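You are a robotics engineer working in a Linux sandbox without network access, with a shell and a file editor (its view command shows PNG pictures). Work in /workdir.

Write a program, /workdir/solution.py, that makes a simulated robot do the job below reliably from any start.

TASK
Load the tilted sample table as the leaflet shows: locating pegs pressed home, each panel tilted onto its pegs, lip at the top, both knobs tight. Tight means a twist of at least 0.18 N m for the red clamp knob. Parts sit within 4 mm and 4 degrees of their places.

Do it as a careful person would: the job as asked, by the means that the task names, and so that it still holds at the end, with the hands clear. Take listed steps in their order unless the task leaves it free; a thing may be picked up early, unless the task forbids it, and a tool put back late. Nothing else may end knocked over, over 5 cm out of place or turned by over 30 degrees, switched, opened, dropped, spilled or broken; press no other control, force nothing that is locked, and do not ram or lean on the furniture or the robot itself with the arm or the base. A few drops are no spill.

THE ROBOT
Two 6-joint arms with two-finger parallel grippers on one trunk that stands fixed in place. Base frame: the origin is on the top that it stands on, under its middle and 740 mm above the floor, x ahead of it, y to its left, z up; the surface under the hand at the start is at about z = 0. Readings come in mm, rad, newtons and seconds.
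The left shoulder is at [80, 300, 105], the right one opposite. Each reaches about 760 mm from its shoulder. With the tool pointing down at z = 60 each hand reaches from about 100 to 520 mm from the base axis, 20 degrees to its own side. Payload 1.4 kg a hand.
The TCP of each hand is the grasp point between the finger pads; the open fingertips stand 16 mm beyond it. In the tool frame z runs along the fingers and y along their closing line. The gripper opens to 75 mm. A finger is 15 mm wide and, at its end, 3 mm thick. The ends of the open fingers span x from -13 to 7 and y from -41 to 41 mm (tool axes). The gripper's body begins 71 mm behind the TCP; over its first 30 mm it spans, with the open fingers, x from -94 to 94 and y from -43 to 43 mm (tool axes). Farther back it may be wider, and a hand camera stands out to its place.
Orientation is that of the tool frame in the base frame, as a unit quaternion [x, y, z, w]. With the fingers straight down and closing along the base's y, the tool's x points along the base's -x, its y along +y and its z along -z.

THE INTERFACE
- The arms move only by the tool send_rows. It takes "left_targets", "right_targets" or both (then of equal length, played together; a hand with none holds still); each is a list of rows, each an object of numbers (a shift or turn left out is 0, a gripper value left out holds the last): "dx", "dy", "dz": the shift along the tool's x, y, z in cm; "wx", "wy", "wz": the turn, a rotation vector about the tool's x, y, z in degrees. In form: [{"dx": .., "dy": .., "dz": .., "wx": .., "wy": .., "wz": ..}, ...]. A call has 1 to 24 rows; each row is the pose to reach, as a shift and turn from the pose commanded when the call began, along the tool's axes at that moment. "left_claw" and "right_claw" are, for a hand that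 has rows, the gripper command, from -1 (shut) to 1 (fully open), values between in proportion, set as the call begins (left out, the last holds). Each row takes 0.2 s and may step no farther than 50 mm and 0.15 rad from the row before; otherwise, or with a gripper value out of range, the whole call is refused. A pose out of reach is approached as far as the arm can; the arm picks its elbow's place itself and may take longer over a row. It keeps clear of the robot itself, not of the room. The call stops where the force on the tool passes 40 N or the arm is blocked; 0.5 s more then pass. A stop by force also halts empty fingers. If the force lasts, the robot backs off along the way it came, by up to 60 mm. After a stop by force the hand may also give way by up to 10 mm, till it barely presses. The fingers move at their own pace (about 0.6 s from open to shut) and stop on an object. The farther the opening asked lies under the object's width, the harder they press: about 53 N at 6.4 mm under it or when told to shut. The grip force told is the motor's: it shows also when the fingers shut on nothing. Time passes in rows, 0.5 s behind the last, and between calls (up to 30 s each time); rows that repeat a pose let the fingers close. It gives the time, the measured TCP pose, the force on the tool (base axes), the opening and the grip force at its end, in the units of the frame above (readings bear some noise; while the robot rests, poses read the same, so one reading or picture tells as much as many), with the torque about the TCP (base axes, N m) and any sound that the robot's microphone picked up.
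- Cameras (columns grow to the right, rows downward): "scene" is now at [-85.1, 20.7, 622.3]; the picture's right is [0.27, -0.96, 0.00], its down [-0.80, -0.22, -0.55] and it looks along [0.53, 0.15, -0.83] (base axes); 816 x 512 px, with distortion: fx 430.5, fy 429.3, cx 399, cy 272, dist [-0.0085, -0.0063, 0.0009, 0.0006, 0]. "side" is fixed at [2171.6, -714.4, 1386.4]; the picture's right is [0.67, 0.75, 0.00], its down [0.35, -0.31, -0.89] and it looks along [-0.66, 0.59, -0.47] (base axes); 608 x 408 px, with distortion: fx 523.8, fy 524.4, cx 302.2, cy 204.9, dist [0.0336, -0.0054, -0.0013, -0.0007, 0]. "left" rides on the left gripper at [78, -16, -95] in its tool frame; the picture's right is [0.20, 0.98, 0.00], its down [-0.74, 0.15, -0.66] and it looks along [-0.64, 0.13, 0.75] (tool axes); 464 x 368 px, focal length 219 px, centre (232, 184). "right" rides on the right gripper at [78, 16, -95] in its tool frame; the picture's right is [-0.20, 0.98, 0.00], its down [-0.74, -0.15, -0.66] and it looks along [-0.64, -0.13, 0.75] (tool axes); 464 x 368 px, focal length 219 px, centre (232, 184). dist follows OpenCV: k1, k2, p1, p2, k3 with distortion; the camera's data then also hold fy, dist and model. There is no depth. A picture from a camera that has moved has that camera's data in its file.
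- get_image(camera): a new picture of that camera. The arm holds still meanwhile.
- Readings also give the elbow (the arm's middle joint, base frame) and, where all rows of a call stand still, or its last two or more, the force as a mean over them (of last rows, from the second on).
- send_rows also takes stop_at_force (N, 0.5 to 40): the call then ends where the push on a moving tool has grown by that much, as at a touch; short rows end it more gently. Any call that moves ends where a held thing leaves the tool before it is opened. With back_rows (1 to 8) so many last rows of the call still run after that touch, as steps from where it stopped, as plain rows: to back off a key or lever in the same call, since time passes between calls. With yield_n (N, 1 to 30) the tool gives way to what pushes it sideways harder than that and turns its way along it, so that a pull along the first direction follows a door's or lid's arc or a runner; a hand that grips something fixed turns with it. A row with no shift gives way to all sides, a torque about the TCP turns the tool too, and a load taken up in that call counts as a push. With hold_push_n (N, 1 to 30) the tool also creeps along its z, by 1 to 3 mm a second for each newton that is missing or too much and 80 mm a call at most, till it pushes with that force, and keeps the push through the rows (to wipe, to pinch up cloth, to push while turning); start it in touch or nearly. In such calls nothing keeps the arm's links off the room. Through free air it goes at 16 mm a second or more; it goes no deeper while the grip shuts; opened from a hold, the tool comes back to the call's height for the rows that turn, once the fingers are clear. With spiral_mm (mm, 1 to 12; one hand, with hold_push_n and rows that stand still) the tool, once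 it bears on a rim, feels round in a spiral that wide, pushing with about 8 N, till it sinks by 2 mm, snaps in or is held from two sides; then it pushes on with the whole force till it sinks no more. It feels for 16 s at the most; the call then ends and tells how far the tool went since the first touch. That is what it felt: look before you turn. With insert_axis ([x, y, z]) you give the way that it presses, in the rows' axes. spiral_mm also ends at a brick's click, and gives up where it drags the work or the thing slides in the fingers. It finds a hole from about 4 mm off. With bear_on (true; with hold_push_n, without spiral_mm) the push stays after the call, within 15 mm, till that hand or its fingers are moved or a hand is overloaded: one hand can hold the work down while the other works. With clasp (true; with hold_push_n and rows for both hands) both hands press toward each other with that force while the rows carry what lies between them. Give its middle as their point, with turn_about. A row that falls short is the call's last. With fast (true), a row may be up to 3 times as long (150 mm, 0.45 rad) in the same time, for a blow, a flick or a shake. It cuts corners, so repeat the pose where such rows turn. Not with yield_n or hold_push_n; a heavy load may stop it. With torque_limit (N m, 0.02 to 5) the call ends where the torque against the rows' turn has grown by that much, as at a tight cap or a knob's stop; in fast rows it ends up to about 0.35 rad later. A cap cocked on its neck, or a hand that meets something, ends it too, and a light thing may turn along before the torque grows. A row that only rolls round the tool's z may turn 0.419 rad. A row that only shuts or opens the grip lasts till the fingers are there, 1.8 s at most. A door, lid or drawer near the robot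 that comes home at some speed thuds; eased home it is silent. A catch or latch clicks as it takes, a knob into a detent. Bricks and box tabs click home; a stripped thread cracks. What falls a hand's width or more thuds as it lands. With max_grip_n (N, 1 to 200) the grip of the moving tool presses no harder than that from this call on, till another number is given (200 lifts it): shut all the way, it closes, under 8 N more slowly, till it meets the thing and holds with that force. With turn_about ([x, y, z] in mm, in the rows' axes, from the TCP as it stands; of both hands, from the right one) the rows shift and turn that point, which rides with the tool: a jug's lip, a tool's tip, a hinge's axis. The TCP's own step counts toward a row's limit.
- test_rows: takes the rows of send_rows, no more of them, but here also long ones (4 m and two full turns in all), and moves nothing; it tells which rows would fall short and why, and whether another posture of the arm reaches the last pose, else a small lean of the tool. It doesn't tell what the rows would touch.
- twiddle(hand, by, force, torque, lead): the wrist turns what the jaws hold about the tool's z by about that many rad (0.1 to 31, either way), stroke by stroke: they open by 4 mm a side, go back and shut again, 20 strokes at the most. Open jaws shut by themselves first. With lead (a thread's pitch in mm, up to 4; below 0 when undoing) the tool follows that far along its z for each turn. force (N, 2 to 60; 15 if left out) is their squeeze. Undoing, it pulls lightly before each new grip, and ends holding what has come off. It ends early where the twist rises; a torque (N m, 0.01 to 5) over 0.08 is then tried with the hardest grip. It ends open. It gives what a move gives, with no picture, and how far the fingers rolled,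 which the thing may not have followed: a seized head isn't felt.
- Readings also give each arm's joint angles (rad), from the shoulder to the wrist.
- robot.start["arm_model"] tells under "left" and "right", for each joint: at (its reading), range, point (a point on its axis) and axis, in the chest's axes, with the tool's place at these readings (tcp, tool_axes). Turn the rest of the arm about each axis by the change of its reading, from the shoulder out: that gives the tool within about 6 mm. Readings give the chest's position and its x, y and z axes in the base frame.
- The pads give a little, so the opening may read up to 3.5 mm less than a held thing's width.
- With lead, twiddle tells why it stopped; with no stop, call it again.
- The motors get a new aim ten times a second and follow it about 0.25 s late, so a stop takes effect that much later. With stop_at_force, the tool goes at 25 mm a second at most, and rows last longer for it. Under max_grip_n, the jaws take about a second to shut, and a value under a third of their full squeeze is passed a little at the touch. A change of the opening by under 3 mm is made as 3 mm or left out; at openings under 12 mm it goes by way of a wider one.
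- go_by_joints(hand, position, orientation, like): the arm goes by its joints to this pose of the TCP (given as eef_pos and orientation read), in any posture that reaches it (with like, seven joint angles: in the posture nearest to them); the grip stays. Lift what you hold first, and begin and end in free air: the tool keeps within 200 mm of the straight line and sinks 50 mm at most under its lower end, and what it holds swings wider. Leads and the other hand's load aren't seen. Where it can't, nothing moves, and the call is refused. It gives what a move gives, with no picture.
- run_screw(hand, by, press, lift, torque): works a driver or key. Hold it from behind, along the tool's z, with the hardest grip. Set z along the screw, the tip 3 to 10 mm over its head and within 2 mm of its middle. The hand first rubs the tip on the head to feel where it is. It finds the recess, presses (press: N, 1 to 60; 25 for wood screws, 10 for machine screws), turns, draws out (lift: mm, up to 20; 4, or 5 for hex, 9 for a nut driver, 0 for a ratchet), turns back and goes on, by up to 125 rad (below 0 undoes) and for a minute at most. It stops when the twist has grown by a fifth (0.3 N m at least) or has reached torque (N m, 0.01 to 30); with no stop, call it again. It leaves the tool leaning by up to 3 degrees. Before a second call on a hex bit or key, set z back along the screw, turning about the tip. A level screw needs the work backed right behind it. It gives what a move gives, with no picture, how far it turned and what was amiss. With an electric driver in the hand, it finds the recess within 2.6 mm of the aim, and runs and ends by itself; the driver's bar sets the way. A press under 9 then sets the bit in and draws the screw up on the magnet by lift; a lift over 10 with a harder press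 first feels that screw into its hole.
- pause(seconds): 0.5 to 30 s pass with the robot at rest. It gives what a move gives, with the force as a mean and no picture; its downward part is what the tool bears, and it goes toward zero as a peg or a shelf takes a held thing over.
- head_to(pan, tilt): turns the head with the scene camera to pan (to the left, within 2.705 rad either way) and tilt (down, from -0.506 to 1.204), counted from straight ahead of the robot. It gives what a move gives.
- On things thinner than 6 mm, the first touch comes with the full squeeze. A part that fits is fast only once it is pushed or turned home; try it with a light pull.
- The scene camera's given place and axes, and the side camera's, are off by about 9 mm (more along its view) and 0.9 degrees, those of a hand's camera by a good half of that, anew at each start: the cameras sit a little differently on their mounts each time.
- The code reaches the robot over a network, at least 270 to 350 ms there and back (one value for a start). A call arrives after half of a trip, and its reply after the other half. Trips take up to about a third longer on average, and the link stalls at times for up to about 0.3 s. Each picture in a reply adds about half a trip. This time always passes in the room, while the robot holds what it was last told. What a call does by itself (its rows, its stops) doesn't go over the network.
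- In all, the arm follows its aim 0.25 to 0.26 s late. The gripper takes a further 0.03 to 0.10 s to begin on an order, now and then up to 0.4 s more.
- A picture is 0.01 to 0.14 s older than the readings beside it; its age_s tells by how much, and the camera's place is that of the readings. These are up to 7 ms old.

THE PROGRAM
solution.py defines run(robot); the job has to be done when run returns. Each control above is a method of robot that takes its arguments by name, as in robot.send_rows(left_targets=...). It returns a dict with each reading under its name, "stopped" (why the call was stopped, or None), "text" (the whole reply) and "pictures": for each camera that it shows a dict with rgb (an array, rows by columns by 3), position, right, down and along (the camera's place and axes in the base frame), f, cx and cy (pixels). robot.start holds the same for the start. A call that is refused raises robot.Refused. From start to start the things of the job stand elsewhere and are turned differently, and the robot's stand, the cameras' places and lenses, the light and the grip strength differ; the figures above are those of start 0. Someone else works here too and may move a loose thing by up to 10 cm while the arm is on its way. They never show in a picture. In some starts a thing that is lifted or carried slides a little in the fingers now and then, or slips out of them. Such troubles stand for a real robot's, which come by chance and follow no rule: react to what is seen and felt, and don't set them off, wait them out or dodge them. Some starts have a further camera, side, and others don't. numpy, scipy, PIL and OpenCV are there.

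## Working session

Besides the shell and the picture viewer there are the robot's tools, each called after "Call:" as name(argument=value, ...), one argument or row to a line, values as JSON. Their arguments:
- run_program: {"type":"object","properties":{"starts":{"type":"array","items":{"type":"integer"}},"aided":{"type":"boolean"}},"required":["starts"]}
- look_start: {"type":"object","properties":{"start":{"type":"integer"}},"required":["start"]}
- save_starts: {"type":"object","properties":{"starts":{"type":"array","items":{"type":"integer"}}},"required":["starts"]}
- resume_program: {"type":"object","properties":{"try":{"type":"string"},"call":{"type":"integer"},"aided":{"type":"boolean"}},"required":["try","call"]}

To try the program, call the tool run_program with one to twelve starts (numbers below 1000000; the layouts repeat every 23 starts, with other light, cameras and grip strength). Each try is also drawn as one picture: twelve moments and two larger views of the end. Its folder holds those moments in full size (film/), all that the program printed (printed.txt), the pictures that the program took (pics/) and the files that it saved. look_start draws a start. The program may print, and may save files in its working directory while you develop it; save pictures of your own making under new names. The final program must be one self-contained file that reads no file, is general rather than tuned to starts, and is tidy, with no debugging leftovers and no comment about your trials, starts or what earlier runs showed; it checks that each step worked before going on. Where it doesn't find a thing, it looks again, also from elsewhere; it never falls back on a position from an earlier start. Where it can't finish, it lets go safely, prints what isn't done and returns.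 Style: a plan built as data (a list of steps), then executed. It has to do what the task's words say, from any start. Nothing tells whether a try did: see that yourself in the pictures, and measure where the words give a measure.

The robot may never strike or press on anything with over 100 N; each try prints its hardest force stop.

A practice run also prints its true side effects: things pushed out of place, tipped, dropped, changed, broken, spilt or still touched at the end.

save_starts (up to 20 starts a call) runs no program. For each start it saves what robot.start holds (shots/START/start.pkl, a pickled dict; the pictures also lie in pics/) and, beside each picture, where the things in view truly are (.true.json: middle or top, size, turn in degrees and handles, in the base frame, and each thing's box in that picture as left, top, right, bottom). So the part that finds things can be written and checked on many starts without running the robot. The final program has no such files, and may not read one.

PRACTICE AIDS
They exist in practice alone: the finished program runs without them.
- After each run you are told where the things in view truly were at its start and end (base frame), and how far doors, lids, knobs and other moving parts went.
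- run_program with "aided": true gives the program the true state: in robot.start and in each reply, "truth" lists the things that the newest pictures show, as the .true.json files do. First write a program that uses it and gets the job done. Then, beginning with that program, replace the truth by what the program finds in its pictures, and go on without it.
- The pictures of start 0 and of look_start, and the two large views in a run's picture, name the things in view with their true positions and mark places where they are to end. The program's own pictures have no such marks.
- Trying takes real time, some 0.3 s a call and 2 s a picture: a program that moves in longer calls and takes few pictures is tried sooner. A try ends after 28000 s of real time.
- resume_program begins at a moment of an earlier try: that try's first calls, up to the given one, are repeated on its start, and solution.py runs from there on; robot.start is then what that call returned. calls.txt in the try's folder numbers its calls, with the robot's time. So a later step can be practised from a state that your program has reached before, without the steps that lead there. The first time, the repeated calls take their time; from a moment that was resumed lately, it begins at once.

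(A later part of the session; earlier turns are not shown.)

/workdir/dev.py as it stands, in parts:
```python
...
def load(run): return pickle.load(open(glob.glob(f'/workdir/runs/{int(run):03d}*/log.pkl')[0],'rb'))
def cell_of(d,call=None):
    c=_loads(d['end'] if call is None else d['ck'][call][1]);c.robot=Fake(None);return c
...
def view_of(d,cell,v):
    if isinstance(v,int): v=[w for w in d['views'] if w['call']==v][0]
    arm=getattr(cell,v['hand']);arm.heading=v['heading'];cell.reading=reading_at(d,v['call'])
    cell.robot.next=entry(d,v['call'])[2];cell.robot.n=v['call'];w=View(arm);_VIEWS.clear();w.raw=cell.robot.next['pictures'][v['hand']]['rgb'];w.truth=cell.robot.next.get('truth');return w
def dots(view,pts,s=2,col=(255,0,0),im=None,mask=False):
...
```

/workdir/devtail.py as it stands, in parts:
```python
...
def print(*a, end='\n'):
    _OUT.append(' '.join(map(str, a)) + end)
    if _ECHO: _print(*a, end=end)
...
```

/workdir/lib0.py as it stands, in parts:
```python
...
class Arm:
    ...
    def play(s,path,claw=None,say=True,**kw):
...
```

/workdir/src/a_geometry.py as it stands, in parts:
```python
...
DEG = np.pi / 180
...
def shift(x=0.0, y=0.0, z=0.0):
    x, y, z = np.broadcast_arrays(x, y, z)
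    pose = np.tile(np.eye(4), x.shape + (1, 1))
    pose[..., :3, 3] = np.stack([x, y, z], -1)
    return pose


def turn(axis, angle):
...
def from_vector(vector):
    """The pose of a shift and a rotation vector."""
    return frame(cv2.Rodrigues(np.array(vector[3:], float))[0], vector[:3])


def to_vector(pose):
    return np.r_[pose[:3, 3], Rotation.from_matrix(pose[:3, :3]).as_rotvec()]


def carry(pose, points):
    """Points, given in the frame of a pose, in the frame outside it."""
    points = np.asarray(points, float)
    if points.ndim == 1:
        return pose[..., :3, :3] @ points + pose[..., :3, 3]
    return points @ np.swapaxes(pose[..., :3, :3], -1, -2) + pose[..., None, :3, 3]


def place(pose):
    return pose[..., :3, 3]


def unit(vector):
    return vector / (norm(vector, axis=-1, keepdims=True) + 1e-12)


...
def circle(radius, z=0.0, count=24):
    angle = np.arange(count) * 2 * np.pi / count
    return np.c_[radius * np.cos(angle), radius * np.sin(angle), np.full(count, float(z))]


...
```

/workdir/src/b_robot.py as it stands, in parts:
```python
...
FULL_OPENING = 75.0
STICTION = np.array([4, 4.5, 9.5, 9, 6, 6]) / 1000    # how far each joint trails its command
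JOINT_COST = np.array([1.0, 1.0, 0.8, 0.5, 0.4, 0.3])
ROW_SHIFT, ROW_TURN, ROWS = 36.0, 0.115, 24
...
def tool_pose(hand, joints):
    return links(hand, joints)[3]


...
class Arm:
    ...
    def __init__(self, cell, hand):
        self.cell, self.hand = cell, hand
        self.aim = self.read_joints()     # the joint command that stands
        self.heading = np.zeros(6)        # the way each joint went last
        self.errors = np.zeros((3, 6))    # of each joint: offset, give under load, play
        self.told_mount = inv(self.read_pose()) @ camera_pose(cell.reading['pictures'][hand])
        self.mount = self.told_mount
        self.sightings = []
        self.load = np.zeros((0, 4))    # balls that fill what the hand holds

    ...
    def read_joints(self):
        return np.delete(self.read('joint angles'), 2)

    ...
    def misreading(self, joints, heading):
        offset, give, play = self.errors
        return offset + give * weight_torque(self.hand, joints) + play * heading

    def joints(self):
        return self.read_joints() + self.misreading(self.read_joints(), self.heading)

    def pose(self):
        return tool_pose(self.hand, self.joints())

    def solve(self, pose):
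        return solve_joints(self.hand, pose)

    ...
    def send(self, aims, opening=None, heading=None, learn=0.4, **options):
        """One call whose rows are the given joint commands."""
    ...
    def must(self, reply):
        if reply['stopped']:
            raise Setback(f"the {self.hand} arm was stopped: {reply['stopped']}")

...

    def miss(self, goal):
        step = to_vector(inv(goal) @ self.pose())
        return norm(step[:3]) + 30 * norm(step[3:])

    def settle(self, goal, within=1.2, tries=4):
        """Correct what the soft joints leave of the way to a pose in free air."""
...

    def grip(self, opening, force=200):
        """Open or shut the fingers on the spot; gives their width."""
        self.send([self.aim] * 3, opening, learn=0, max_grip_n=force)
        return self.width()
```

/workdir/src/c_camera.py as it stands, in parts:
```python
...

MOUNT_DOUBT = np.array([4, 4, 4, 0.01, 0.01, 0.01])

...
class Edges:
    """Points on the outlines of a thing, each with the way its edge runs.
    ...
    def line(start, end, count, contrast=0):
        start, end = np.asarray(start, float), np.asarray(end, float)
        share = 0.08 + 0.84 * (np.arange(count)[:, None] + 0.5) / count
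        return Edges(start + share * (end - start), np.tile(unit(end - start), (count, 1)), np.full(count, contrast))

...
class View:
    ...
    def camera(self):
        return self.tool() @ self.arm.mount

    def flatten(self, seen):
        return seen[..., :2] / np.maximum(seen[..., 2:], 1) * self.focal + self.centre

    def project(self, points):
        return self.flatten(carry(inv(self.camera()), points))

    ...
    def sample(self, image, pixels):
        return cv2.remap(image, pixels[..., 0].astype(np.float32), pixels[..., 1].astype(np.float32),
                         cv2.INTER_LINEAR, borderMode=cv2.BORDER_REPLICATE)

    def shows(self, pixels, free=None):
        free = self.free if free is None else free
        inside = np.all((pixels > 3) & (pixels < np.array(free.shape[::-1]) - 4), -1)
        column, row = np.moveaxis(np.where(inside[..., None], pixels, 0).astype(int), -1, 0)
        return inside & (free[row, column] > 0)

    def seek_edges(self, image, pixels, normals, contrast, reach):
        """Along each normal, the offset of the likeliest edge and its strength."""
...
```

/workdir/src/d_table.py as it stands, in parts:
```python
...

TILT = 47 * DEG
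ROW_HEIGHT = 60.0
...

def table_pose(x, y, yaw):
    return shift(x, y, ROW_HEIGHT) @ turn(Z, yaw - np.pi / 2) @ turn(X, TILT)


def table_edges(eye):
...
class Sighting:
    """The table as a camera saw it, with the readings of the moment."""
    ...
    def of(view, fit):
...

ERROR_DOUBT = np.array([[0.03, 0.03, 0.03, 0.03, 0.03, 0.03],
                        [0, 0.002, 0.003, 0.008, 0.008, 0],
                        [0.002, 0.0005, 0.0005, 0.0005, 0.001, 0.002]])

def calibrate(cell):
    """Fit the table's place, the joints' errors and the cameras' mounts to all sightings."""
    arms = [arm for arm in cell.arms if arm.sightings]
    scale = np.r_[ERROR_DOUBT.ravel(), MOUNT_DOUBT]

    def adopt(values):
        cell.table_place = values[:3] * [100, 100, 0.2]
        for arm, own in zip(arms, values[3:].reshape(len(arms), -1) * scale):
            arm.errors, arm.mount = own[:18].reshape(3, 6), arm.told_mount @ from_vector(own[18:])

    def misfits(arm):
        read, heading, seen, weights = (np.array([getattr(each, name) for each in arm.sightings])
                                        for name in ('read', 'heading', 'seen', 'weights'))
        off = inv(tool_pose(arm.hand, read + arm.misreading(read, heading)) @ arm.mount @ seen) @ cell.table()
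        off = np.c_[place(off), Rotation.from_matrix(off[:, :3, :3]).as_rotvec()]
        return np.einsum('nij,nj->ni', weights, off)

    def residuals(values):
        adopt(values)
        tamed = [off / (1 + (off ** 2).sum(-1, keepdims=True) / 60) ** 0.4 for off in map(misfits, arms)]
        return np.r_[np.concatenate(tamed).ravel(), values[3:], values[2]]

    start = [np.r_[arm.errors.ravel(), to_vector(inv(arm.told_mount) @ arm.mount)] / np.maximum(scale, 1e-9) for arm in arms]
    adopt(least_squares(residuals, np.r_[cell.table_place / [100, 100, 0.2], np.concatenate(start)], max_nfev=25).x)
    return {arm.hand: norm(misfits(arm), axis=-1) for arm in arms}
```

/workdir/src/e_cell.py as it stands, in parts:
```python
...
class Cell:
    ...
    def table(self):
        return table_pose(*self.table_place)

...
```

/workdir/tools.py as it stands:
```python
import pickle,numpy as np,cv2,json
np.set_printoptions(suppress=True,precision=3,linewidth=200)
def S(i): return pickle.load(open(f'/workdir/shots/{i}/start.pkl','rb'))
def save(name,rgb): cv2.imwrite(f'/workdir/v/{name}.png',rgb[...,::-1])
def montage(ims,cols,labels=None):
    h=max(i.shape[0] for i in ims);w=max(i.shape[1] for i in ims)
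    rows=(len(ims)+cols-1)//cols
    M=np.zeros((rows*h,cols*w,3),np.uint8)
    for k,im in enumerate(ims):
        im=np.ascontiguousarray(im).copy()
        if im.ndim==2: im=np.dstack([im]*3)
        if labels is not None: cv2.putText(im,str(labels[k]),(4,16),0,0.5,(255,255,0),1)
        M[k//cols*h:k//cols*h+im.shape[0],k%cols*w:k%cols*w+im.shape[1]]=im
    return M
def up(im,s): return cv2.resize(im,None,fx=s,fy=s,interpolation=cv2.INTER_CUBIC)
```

```bash
cd /workdir && python3 - <<'E'
s=open('src/b_robot.py').read()
a=s.index("    def miss(self");b=s.index("    def grip(")
s=s[:a]+'''    def settle(self, goal, within=1.3, tries=3, depth=1.0):
        """Correct what the soft joints leave of the way to a pose in free air.

        A joint that has to turn back jumps a little, so as few as possible are moved.
        """
        weights = np.array([1, 1, depth, 30, 30, 30])
        for _ in range(tries):
            back = inv(self.pose())
            miss = weights * to_vector(back @ goal)
            nudged = back @ tool_pose(self.hand, self.joints() + 1e-4 * np.eye(6))
            slopes = np.array([weights * to_vector(pose) for pose in nudged]).T / 1e-4
            choices = []
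            for used in itertools.product((0, 1), repeat=6):
                part = slopes * used
                step = np.linalg.solve(part.T @ part + 400 * np.eye(6), part.T @ miss)
                jump = np.where(step * self.heading < 0, 0.003, 0.0012) * norm(part, axis=0)
                choices.append((norm(np.r_[miss - slopes @ step, jump]), step))
            left, step = min(choices, key=lambda choice: choice[0])
            if norm(miss) < max(within, 1.15 * left):
                break
            heading = np.where(step != 0, np.sign(step), self.heading)
            step -= self.errors[2] * (heading - self.heading)
            lead = np.maximum(0.65 * STICTION, np.minimum(heading * (self.aim - self.read_joints()), 1.5 * STICTION))
            aim = np.where(step != 0, self.read_joints() + step + heading * lead, self.aim)
            self.must(self.send([(self.aim + aim) / 2, aim], heading=heading, learn=0))
        return norm(weights * to_vector(inv(self.pose()) @ goal))

'''+s[b:]
s=s.replace("[4, 4.5, 9.5, 9, 6, 6]","[4.5, 4, 8.5, 8, 6, 5.5]")
open('src/b_robot.py','w').write(s)
E
cat > geom.py <<'E'
from dev import *
import dev
G=dev.__dict__
names='h1 h2 h3 hr r1 r2 a0 a1 b0 b1 rf rt rh w lo hi'.split()
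g0=np.array([31,95,157,4,63,189,18,60.3,120,158.2,5.5,3.5,5.8,197,-18.1,176.3])
def setg(g):
    G['HOLES']=np.r_[-g[2::-1],g[:3]];G['HOLE_RADIUS']=g[3];G['RAILS']=np.array([-g[5],-g[4],g[4],g[5]]);G['RAIL_SPANS']=((g[6],g[7]),(g[8],g[9]))
    G['RAIL_FOOT'],G['RAIL_TOP'],G['RAIL_HEIGHT']=g[10:13];G['PLATE']=np.array([[-g[13],g[14]],[g[13],g[15]]])
runs=[];V=[]
for f in sorted(glob.glob('runs/014_*/log.pkl')):
    d=pickle.load(open(f,'rb'));c=cell_of(d);runs.append((f,c,[view_of(d,c,v) for v in d['views'][:17]]))
g=g0.copy()
for it in range(3):
    H=np.zeros((16,16));b=np.zeros(16);ss=[]
    for f,c,vs in runs:
        for v in vs:
            setg(g);fit=v.fit(table_edges,c.table(),[30]*3+[.1]*3,(5,3,2,2));v.f=fit
            if fit.share<.7: continue
            M=inv(v.camera())@fit.pose;eye=place(inv(M));E=table_edges(eye);px=v.flatten(carry(M,E.points));ok=v.shows(px)
            t=unit(v.flatten(carry(M,E.points+.1*E.runs))-px);n=np.c_[-t[:,1],t[:,0]]
            o,s=v.seek_edges(v.rgb,px,n,E.contrast,2);w=ok*(s>3)*np.clip(s/15,0,1)/(1+(o/.7)**2)
            J=[((v.flatten(carry(M@from_vector(e*1e-4),E.points))-px)*n).sum(1)/1e-4 for e in np.eye(6)]
            K=[]
            for e in np.eye(16):
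                setg(g+e*1e-4);K.append(((v.flatten(carry(M,table_edges(eye).points))-px)*n).sum(1)/1e-4)
            J=np.array(J).T*np.sqrt(w)[:,None];K=np.array(K).T*np.sqrt(w)[:,None];K[np.abs(K)>100]=0;r=o*np.sqrt(w)
            P=np.linalg.pinv(J);K-=J@(P@K);r-=J@(P@r);H+=K.T@K;b+=K.T@r;ss.append(np.sqrt((r**2).sum()/w.sum()))
    H[5,5]+=1e7
    g=g+np.linalg.solve(H+np.eye(16)*.1,b);print(dict(zip(names,g.round(2).tolist())),np.mean(ss))
setg(g)
# scale, height and tilt
for f,c,vs in runs:
    for a in c.arms: a.sightings=[]
    for v in vs:
        fit=v.fit(table_edges,c.table(),[30]*3+[.1]*3,(5,3,2,2))
        if fit.share>.7: v.arm.sightings.append(Sighting.of(v,fit))
    scale = np.r_[ERROR_DOUBT.ravel(), MOUNT_DOUBT]
    def res(x):
        Tb=shift(x[0],x[1],x[3])@turn(2,x[2]-np.pi/2)@turn(0,x[4]*DEG);out=[]
        for arm,own in zip(c.arms,x[6:].reshape(2,-1)*scale):
            arm.errors, arm.mount = own[:18].reshape(3, 6), arm.told_mount @ from_vector(own[18:])
            read, heading, seen, weights = (np.array([getattr(each, name) for each in arm.sightings]) for name in ('read', 'heading', 'seen', 'weights'))
            seen[:,:3,3]*=x[5]
            off = inv(tool_pose(arm.hand, read + arm.misreading(read, heading)) @ arm.mount @ seen) @ Tb
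            off = np.c_[place(off), Rotation.from_matrix(off[:, :3, :3]).as_rotvec()]
            out.append(np.einsum('nij,nj->ni', weights, off).ravel())
        return np.r_[np.concatenate(out),x[6:]]
    s=least_squares(res,np.r_[c.table_place,60,47,1,np.zeros(48)],x_scale=np.r_[1,1,.01,1,1,.01,np.ones(48)])
    sd=np.sqrt(np.diag(inv(s.jac.T@s.jac)))
    print(f[5:17],s.x[:6].round(3).tolist(),sd[3:6].round(3),round(2*s.cost),len(s.fun)-48)
    for a in c.arms: print('     ',(a.errors*1000).round(1).tolist(),(to_vector(inv(a.told_mount)@a.mount)*[1,1,1,57,57,57]).round(1))
E
python3 geom.py
```

```text
{'h1': 30.96, 'h2': 94.84, 'h3': 156.76, 'hr': 3.88, 'r1': 63.0, 'r2': 189.0, 'a0': 17.73, 'a1': 60.24, 'b0': 119.78, 'b1': 157.91, 'rf': 5.47, 'rt': 3.75, 'rh': 5.63, 'w': 196.6, 'lo': -18.14, 'hi': 176.13} 0.37126588282204515
{'h1': 30.93, 'h2': 94.75, 'h3': 156.59, 'hr': 3.84, 'r1': 62.99, 'r2': 189.0, 'a0': 17.65, 'a1': 60.17, 'b0': 119.69, 'b1': 157.82, 'rf': 5.46, 'rt': 3.87, 'rh': 5.54, 'w': 196.35, 'lo': -18.14, 'hi': 176.05} 0.35352341001594556
{'h1': 30.9, 'h2': 94.67, 'h3': 156.46, 'hr': 3.83, 'r1': 62.99, 'r2': 189.0, 'a0': 17.61, 'a1': 60.11, 'b0': 119.62, 'b1': 157.75, 'rf': 5.48, 'rt': 3.91, 'rh': 5.48, 'w': 196.16, 'lo': -18.12, 'hi': 175.97} 0.3495050958212391
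014_start12/ [382.604, 49.567, -0.006, 58.737, 46.282, 1.003] [1.53 0.2  0.  ] 28 102
      [[15.3, 4.4, 3.7, -16.1, 27.4, -22.7], [-0.0, 0.7, 0.1, 0.6, 8.4, 0.0], [-2.1, -0.2, 0.1, -0.2, -0.4, -0.2]] [-4.   1.  -5.6 -0.2 -0.2  0.2]
      [[7.2, 19.9, -8.7, 2.6, 17.1, -3.8], [0.0, -0.1, 1.1, -3.3, 3.6, 0.0], [-2.2, -0.3, 0.3, -0.2, 0.1, -0.5]] [ 3.4  3.9 -0.7 -0.1 -0.1 -0.3]
014_start14/ [320.104, 100.453, 0.002, 63.187, 46.25, 1.003] [1.29 0.16 0.  ] 72 102
      [[-6.2, 20.6, -11.5, 68.8, -11.2, -17.7], [0.0, 0.4, 0.2, -0.6, 8.0, -0.0], [-1.1, -0.1, 0.3, -0.1, 0.7, 0.1]] [ 1.5  0.4  1.1 -0.7  0.1  0.1]
      [[11.8, 12.2, -16.1, 31.8, 15.2, -20.0], [-0.0, 0.4, 2.1, 1.7, 7.2, 0.0], [-3.0, -0.1, 0.2, -0.3, -0.5, -1.5]] [-1.  -1.   2.4 -0.3  0.1 -0. ]
014_start16/ [390.262, 99.627, -0.01, 63.285, 46.487, 0.998] [1.49 0.2  0.  ] 146 102
      [[21.3, 2.5, -31.9, -11.1, 42.2, 2.6], [0.0, 1.1, 2.4, -16.1, 10.7, -0.0], [-1.7, -0.4, 0.6, -0.3, 0.2, -0.0]] [ 0.3 -2.1 -7.6  0.7  0.3  0.3]
      [[-9.7, 6.5, -16.5, 0.7, -2.1, 43.4], [0.0, 0.2, 1.2, 0.7, 18.3, 0.0], [-2.5, 0.0, -0.1, -0.1, 0.1, -0.8]] [-0.7  2.1 -7.  -0.2 -0.   0.4]
014_start19/ [367.605, 99.191, -0.016, 61.586, 46.452, 1.002] [1.4  0.19 0.  ] 36 102
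      [[13.3, 12.1, 8.2, 45.8, 1.1, -35.8], [-0.0, 0.2, -0.8, 1.8, 5.2, 0.0], [-1.9, -0.2, 0.1, -0.1, -0.2, -0.1]] [ 2.4  1.2  1.7 -0.4 -0.1  0.1]
      [[-6.3, 12.0, 5.2, 76.3, 8.4, 70.0], [0.0, 0.2, 0.3, 0.6, 8.0, 0.0], [-2.7, -0.3, 0.2, 0.2, -0.1, -0.7]] [ 0.5 -3.9 -1.6  0.1 -0.2  0.3]
014_start2/l [369.758, 161.351, 0.034, 60.558, 46.265, 1.0] [1.32 0.19 0.  ] 53 102
      [[-43.9, 0.3, 17.0, 62.2, -20.8, -4.7], [0.0, 0.9, -0.1, 3.3, 14.9, 0.0], [-2.7, -0.3, 0.0, 0.1, -1.0, -0.7]] [-2.7 -7.8  2.4 -0.2 -0.1  0.1]
      [[29.0, 6.6, -7.1, -20.9, -10.4, 17.8], [0.0, 0.6, 1.1, 4.5, 9.6, -0.0], [-2.7, -0.4, 0.3, -0.1, -0.6, -0.2]] [-1.8  6.8  4.9 -0.1 -0.1  0.2]
014_start22/ [322.12, -2.775, -0.007, 61.128, 46.223, 1.011] [1.13 0.14 0.  ] 76 102
      [[22.2, 17.4, -28.1, 41.9, 43.8, 29.8], [0.0, 0.1, 2.1, 5.0, 12.1, 0.0], [-1.9, -0.2, 0.4, -0.0, -0.8, -0.8]] [ 1.  -0.8 -4.7 -0.2  0.3 -0.1]
      [[6.7, 22.3, -26.2, 42.4, 31.5, -71.6], [-0.0, 0.1, 3.0, 4.4, 8.6, -0.0], [-2.6, -0.3, 0.3, -0.0, -0.9, -1.2]] [ -2.5 -12.4  -1.6  -0.1   0.2  -0.4]
014_start5/l [368.16, 162.74, 0.028, 59.981, 46.279, 1.0] [1.38 0.19 0.  ] 69 102
      [[-21.1, 7.9, 19.9, 70.0, 24.9, -45.7], [0.0, 0.4, -0.8, 2.5, 11.9, -0.0], [-2.7, -0.1, -0.1, 0.1, -1.0, -0.8]] [-3.  -9.6 -8.7 -0.1 -0.2  0.5]
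      [[34.7, 17.9, -25.6, -8.2, 1.7, 9.4], [0.0, 0.3, 2.1, 5.1, 5.5, -0.0], [-3.5, -0.5, 0.2, -0.1, -1.3, -0.6]] [ 3.9 -0.8 -8.3 -0.4  0.8  0.5]
014_start8/l [387.899, 94.423, -0.024, 61.017, 46.53, 0.999] [1.55 0.2  0.  ] 40 102
      [[7.4, 2.9, 0.0, -48.0, -36.1, -77.4], [-0.0, 0.3, 0.5, -2.3, 5.8, 0.0], [-2.0, 0.3, -0.1, -0.3, -0.7, -0.1]] [-2.1  2.5 -2.4  0.1 -0.5  0.4]
      [[-35.8, 16.6, 13.3, 17.2, -46.9, 5.6], [-0.0, -0.0, -1.2, 0.5, 9.8, -0.0], [-2.4, -0.1, -0.0, -0.0, -0.4, -0.5]] [-1.5  0.3 -3.5  0.2 -0.1  0. ]
```

```bash
cd /workdir && python3 - <<'E'
s=open('src/d_table.py').read()
a=s.index("TILT = 47");b=s.index("def table_pose")
s=s[:a]+'''TILT = 46.4 * DEG
ROW_HEIGHT = 61.0
SLOT_PITCH = 126.0
HOLES = np.array([-156.8, -94.9, -31, 31, 94.9, 156.8])
HOLE_RADIUS = 3.85
RAILS = SLOT_PITCH * np.array([-1.5, -0.5, 0.5, 1.5])
RAIL_SPANS = ((17.7, 60.2), (119.8, 158.0))
RAIL_FOOT, RAIL_TOP, RAIL_HEIGHT = 5.5, 3.9, 5.5
PLATE = np.array([[-196.4, -18.1], [196.4, 176.2]])
STUDS = np.array([[-SLOT_PITCH / 2, 88.5], [SLOT_PITCH / 2, 88.5]])


'''+s[b:]
a=s.index("ERROR_DOUBT = ");b=s.index("def calibrate")
s=s[:a]+s[b:]
s=s.replace("arm.errors, arm.mount = own[:18].reshape(3, 6), arm.told_mount @ from_vector(own[18:])","arm.errors = USUAL_ERRORS + own[:18].reshape(3, 6)\n            arm.mount = arm.told_mount @ from_vector(own[18:])")
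s=s.replace("start = [np.r_[arm.errors.ravel(), to_vector(inv(arm.told_mount) @ arm.mount)] / np.maximum(scale, 1e-9) for arm in arms]","start = [np.r_[(arm.errors - USUAL_ERRORS).ravel(), to_vector(inv(arm.told_mount) @ arm.mount)] / scale\n             for arm in arms]")
open('src/d_table.py','w').write(s)
s=open('src/b_robot.py').read()
s=s.replace("JOINT_COST = np","""# What a joint's reading lacks, in mrad: a fixed part, a part per N m of load, and its play.
USUAL_ERRORS = np.array([[0, 10, -5, 20, 0, 0], [0, 0.4, 0.8, 2, 9, 0], [-2.4, -0.2, 0.1, -0.1, -0.5, -0.5]]) / 1000
ERROR_DOUBT = np.array([[25, 15, 20, 40, 30, 45], [0.1, 0.7, 1.5, 4, 4, 0.1], [0.7, 0.4, 0.4, 0.4, 0.8, 0.8]]) / 1000
JOINT_COST = np""").replace("        self.errors = np.zeros((3, 6))    # of each joint: offset, give under load, play\n","        self.errors = USUAL_ERRORS\n")
open('src/b_robot.py','w').write(s)
s=open('src/c_camera.py').read()
s=s.replace("[4, 4, 4, 0.01, 0.01, 0.01]","[4.5, 4.5, 4.5, 0.007, 0.007, 0.007]")
open('src/c_camera.py','w').write(s)
E
cat >> dev.py <<'E'
def recal(d,n=17):
    """the logged study of the table, done again with the present code"""
    c=cell_of(d)
    vs=[view_of(d,c,v) for v in d['views'][:n]]
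    fits=[v.fit(table_edges,c.table(),[30]*3+[.1]*3,(5,3,2,2)) for v in vs]
    S_=[(v.arm,Sighting.of(v,f)) for v,f in zip(vs,fits) if f.share>.7 and f.agreeing>=70]
    for a in c.arms: a.sightings=[s for b,s in S_ if b is a]
    c.misfits=calibrate(c);return c
def truth_pose(t):
    M=shift(*t['centre'])@turn(2,t['yaw']*DEG)
    return M
E
cat > g.py <<'E'
from dev import *
ims=[]
for r in (2,16):
    d=pickle.load(open(f'runs/014_start{r}/log.pkl','rb'));c=recal(d);print(c.misfits)
    for k in (17,20,21,24):
        v=view_of(d,c,d['views'][k]);P=[]
        for t in v.truth:
            M=truth_pose(t)
            if 'knob' in t['name']: P+=[carry(M,circle(15,13)),carry(M,circle(20,-12))]
            if 'peg' in t['name'] and 'block' not in t['name']:
                if t['tilt']>45: M=M@turn(1,np.pi/2)
                P+=[carry(M,circle(10,19,16)),carry(M,circle(10,-5,16))]
            if 'block' in t['name']: P+=[carry(M,Edges.line([a*78,b*50,10],[-b*78,a*50,10],14).points) for a in(1,-1) for b in (1,-1)]
            if 'sample' in t['name']: P+=[carry(M,Edges.line([a*55,b*75,-10],[-b*55,a*75,-10],14).points) for a in(1,-1) for b in (1,-1)]+[carry(M,Edges.line([-55,75,11],[55,75,11],10).points)]
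        ims.append(dots(v,np.vstack(P),s=2)[:400])
save('m',montage(ims,2))
E
python3 g.py
```

```text
{'left': array([1.11, 1.2 , 0.88, 1.62, 0.71, 0.55, 1.77, 0.39, 0.8 ]), 'right': array([0.64, 1.18, 1.44, 1.26, 0.69, 0.97, 1.63, 0.92])}
{'left': array([10.17,  4.78,  1.13,  1.64,  0.93,  1.75,  1.69,  0.93,  1.74]), 'right': array([1.25, 1.24, 0.97, 1.23, 0.76, 1.69, 1.  , 1.53])}
```

View /workdir/v/m.png

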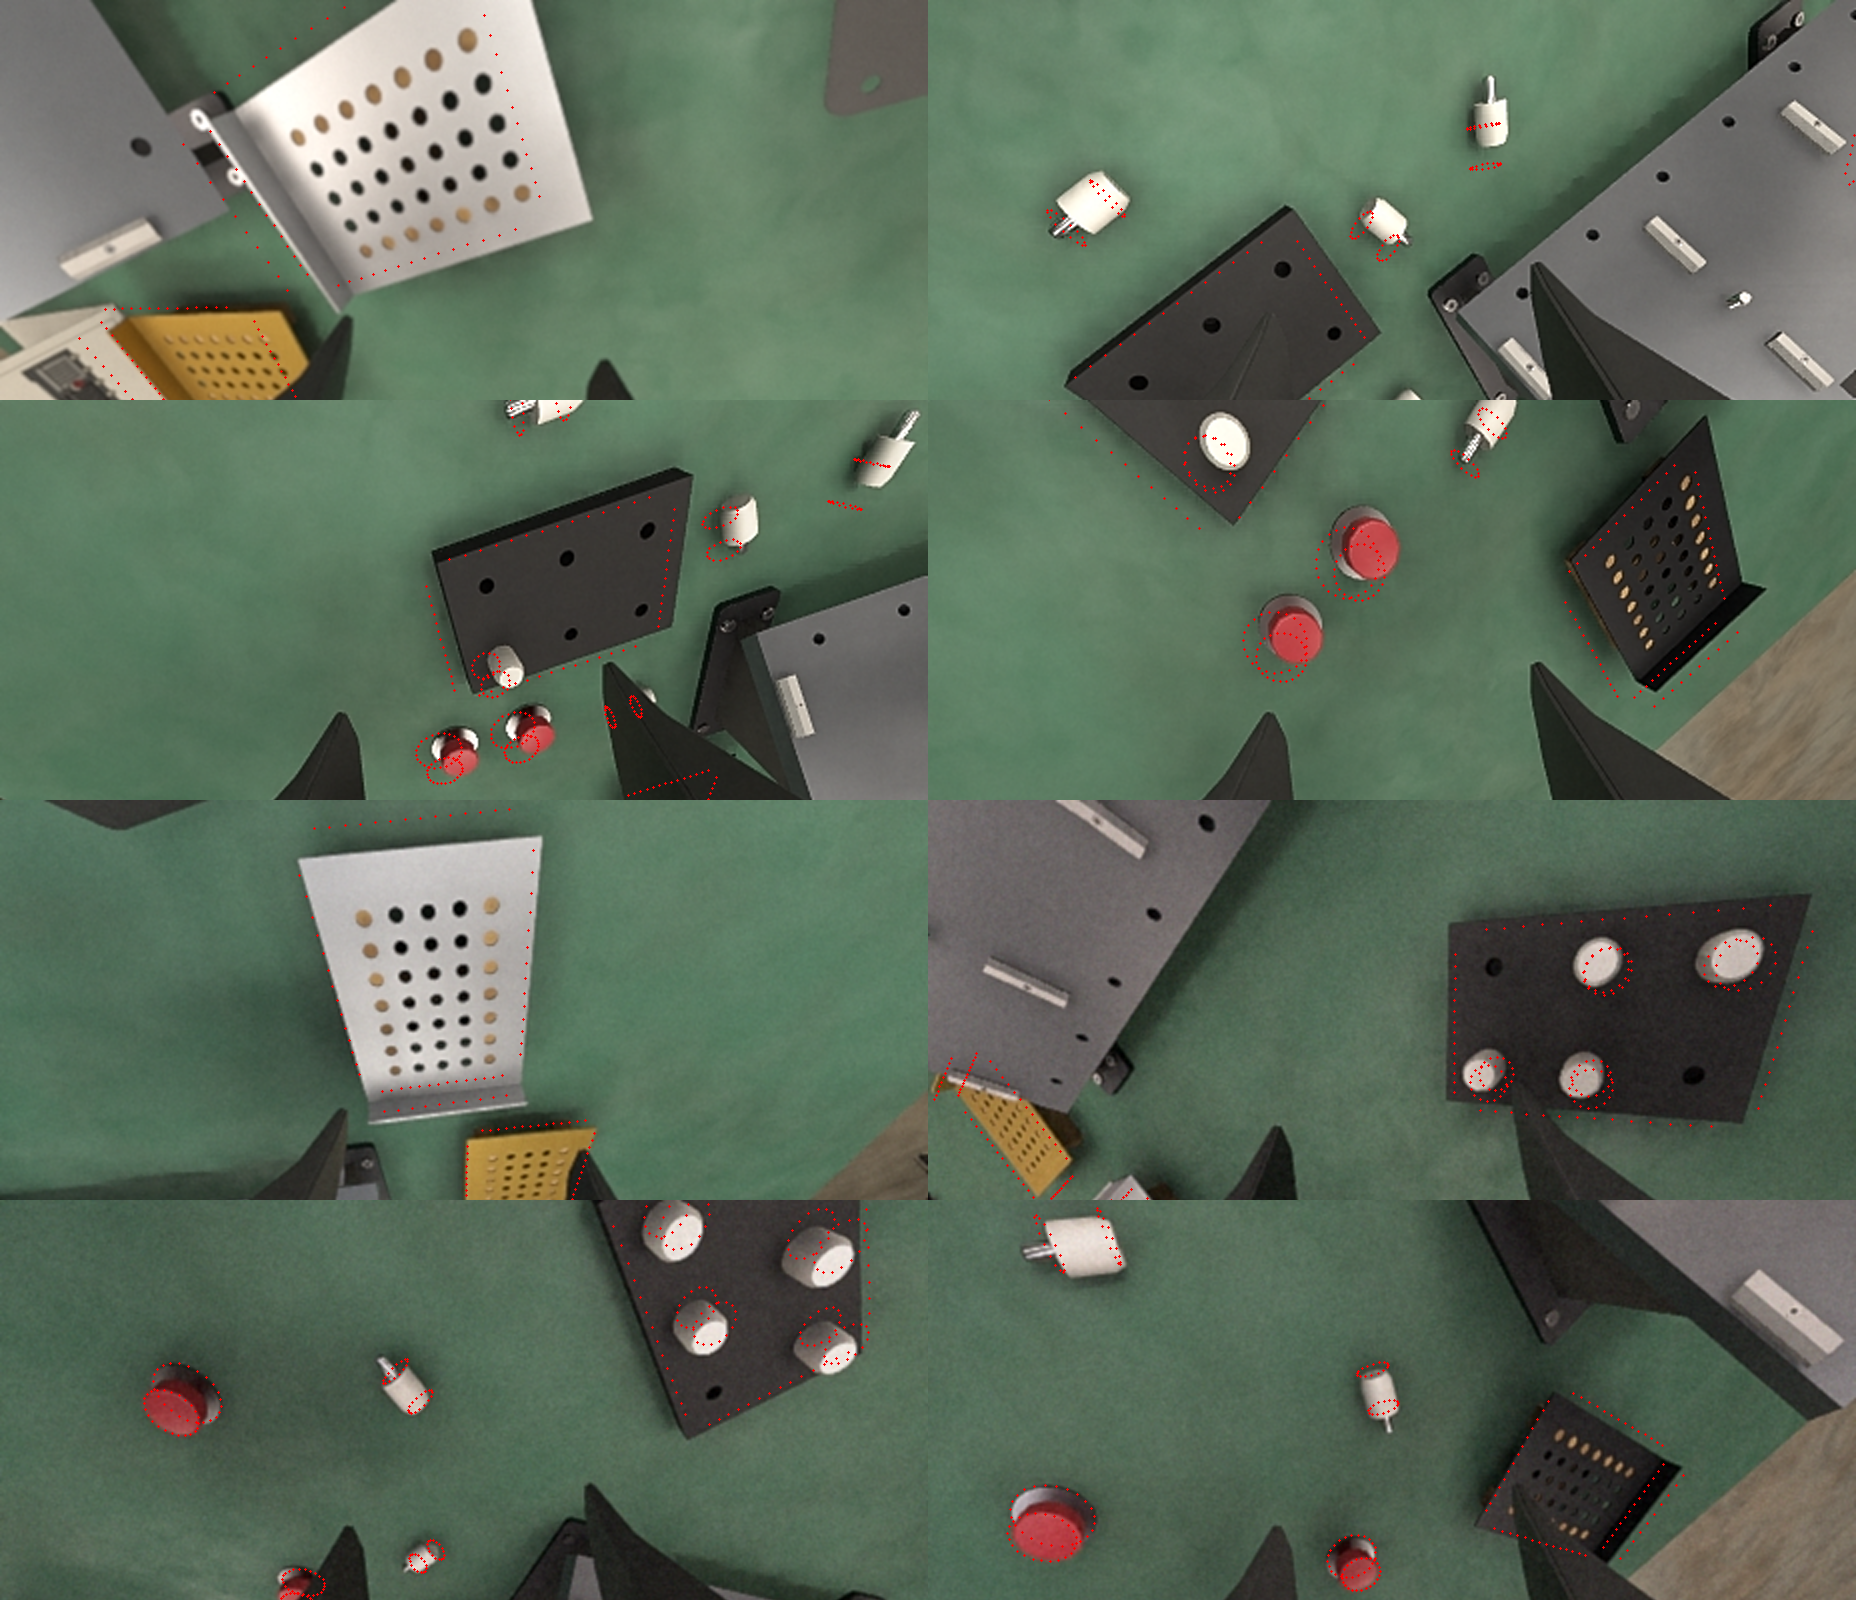

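```bash
cd /workdir && cat > g.py <<'E'
from dev import *
for r in (2,5,8,14,16,19,22,12):
    d=pickle.load(open(f'runs/014_start{r}/log.pkl','rb'));c=recal(d)
    scale = np.r_[ERROR_DOUBT.ravel(), MOUNT_DOUBT]
    def res(x,wy):
        Tb=table_pose(*x[:3]);out=[]
        for arm,own in zip(c.arms,x[3:].reshape(2,-1)*scale):
            arm.errors, arm.mount = USUAL_ERRORS+own[:18].reshape(3, 6), arm.told_mount @ from_vector(own[18:])
            read, heading, seen, weights = (np.array([getattr(each, name) for each in arm.sightings]) for name in ('read', 'heading', 'seen', 'weights'))
            off = inv(tool_pose(arm.hand, read + arm.misreading(read, heading)) @ arm.mount @ seen) @ Tb
            off = np.c_[place(off), Rotation.from_matrix(off[:, :3, :3]).as_rotvec()]
            out.append(np.einsum('nij,nj->ni', weights, off).ravel())
        return np.r_[np.concatenate(out),x[3:],x[2]*wy]
    for wy in (0,1e4):
        s=least_squares(res,np.r_[c.table_place,np.zeros(48)],x_scale=np.r_[1,1,.01,np.ones(48)],args=(wy,))
        sd=np.sqrt(np.diag(inv(s.jac.T@s.jac)))
        print(r,s.x[:3].round(3).tolist(),sd[:3].round(3).tolist(),round(2*s.cost),[(a.errors[0]*1000).round().tolist() for a in c.arms])
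E
python3 g.py
```

```text
2 [370.399, 160.946, 0.033] [0.763, 1.141, 0.003] 40 [[-44.0, 5.0, 6.0, 65.0, -21.0, -7.0], [28.0, 5.0, -7.0, -20.0, -10.0, 20.0]]
2 [371.373, 151.398, 0.0] [0.759, 0.803, 0.0] 180 [[-16.0, 20.0, -11.0, 67.0, -20.0, -12.0], [13.0, -10.0, 18.0, -11.0, -12.0, 39.0]]
5 [368.276, 161.903, 0.027] [0.758, 1.215, 0.003] 61 [[-20.0, 11.0, 7.0, 75.0, 25.0, -51.0], [34.0, 13.0, -21.0, -7.0, 3.0, 8.0]]
5 [368.684, 153.203, 0.0] [0.758, 0.812, 0.0] 152 [[5.0, 23.0, -8.0, 75.0, 25.0, -53.0], [23.0, -5.0, 5.0, -4.0, 2.0, 25.0]]
8 [387.61, 94.418, -0.025] [0.802, 1.198, 0.003] 35 [[7.0, 3.0, -8.0, -46.0, -37.0, -86.0], [-37.0, 15.0, 0.0, 21.0, -49.0, 8.0]]
8 [387.63, 102.143, -0.0] [0.802, 0.819, 0.0] 113 [[-12.0, -12.0, 11.0, -45.0, -37.0, -81.0], [-27.0, 27.0, -18.0, 14.0, -50.0, -6.0]]
14 [321.056, 100.159, 0.001] [0.761, 0.962, 0.003] 71 [[-7.0, 22.0, -7.0, 61.0, -12.0, -20.0], [11.0, 11.0, -5.0, 26.0, 15.0, -22.0]]
14 [321.022, 99.797, 0.0] [0.759, 0.683, 0.0] 71 [[-6.0, 23.0, -8.0, 61.0, -12.0, -20.0], [10.0, 11.0, -4.0, 27.0, 16.0, -21.0]]
16 [390.28, 99.553, -0.012] [0.805, 1.146, 0.003] 153 [[21.0, 3.0, -29.0, -20.0, 43.0, 1.0], [-12.0, 7.0, -11.0, -4.0, -5.0, 48.0]]
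16 [390.294, 103.022, -0.0] [0.806, 0.79, 0.0] 170 [[12.0, -3.0, -21.0, -21.0, 43.0, 4.0], [-7.0, 12.0, -18.0, -8.0, -5.0, 42.0]]
19 [367.349, 98.993, -0.017] [0.782, 1.087, 0.003] 23 [[14.0, 13.0, 3.0, 46.0, 1.0, -38.0], [-7.0, 10.0, 1.0, 77.0, 7.0, 77.0]]
19 [367.791, 103.796, -0.0] [0.778, 0.741, 0.0] 59 [[1.0, 4.0, 14.0, 47.0, 0.0, -34.0], [-1.0, 18.0, -11.0, 74.0, 7.0, 66.0]]
22 [321.435, -3.323, -0.008] [0.738, 0.856, 0.002] 76 [[26.0, 20.0, -19.0, 39.0, 44.0, 35.0], [9.0, 21.0, -14.0, 40.0, 32.0, -74.0]]
22 [321.617, -1.474, -0.0] [0.735, 0.619, 0.0] 85 [[22.0, 16.0, -13.0, 39.0, 44.0, 38.0], [13.0, 26.0, -23.0, 42.0, 32.0, -78.0]]
12 [382.664, 48.809, -0.006] [0.837, 1.163, 0.003] 30 [[17.0, 9.0, -12.0, -8.0, 28.0, -26.0], [6.0, 15.0, -14.0, 6.0, 17.0, -7.0]]
12 [382.776, 50.643, -0.0] [0.836, 0.812, 0.0] 34 [[12.0, 5.0, -7.0, -8.0, 27.0, -25.0], [8.0, 17.0, -18.0, 4.0, 17.0, -10.0]]
```

```bash
cd /workdir && cat > g.py <<'E'
from dev import *
d=pickle.load(open(f'runs/014_start16/log.pkl','rb'));c=recal(d)
ims=[]
for k,name,h in ((17,'silver',32),(18,'gold',32),(25,'black',32),(20,'block',20)):
    v=view_of(d,c,d['views'][k]);t=[t for t in v.truth if name in t['name']][0];M=truth_pose(t);M[2,3]=h
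    xs=np.arange(-100,100,.4);U,V=np.meshgrid(xs,-xs)
    im=v.sample(v.raw,v.project(carry(M,np.dstack([U,V,0*U]))));ims.append(im)
save('m',montage(ims,4))
E
python3 g.py
```

```text
(no output)
```

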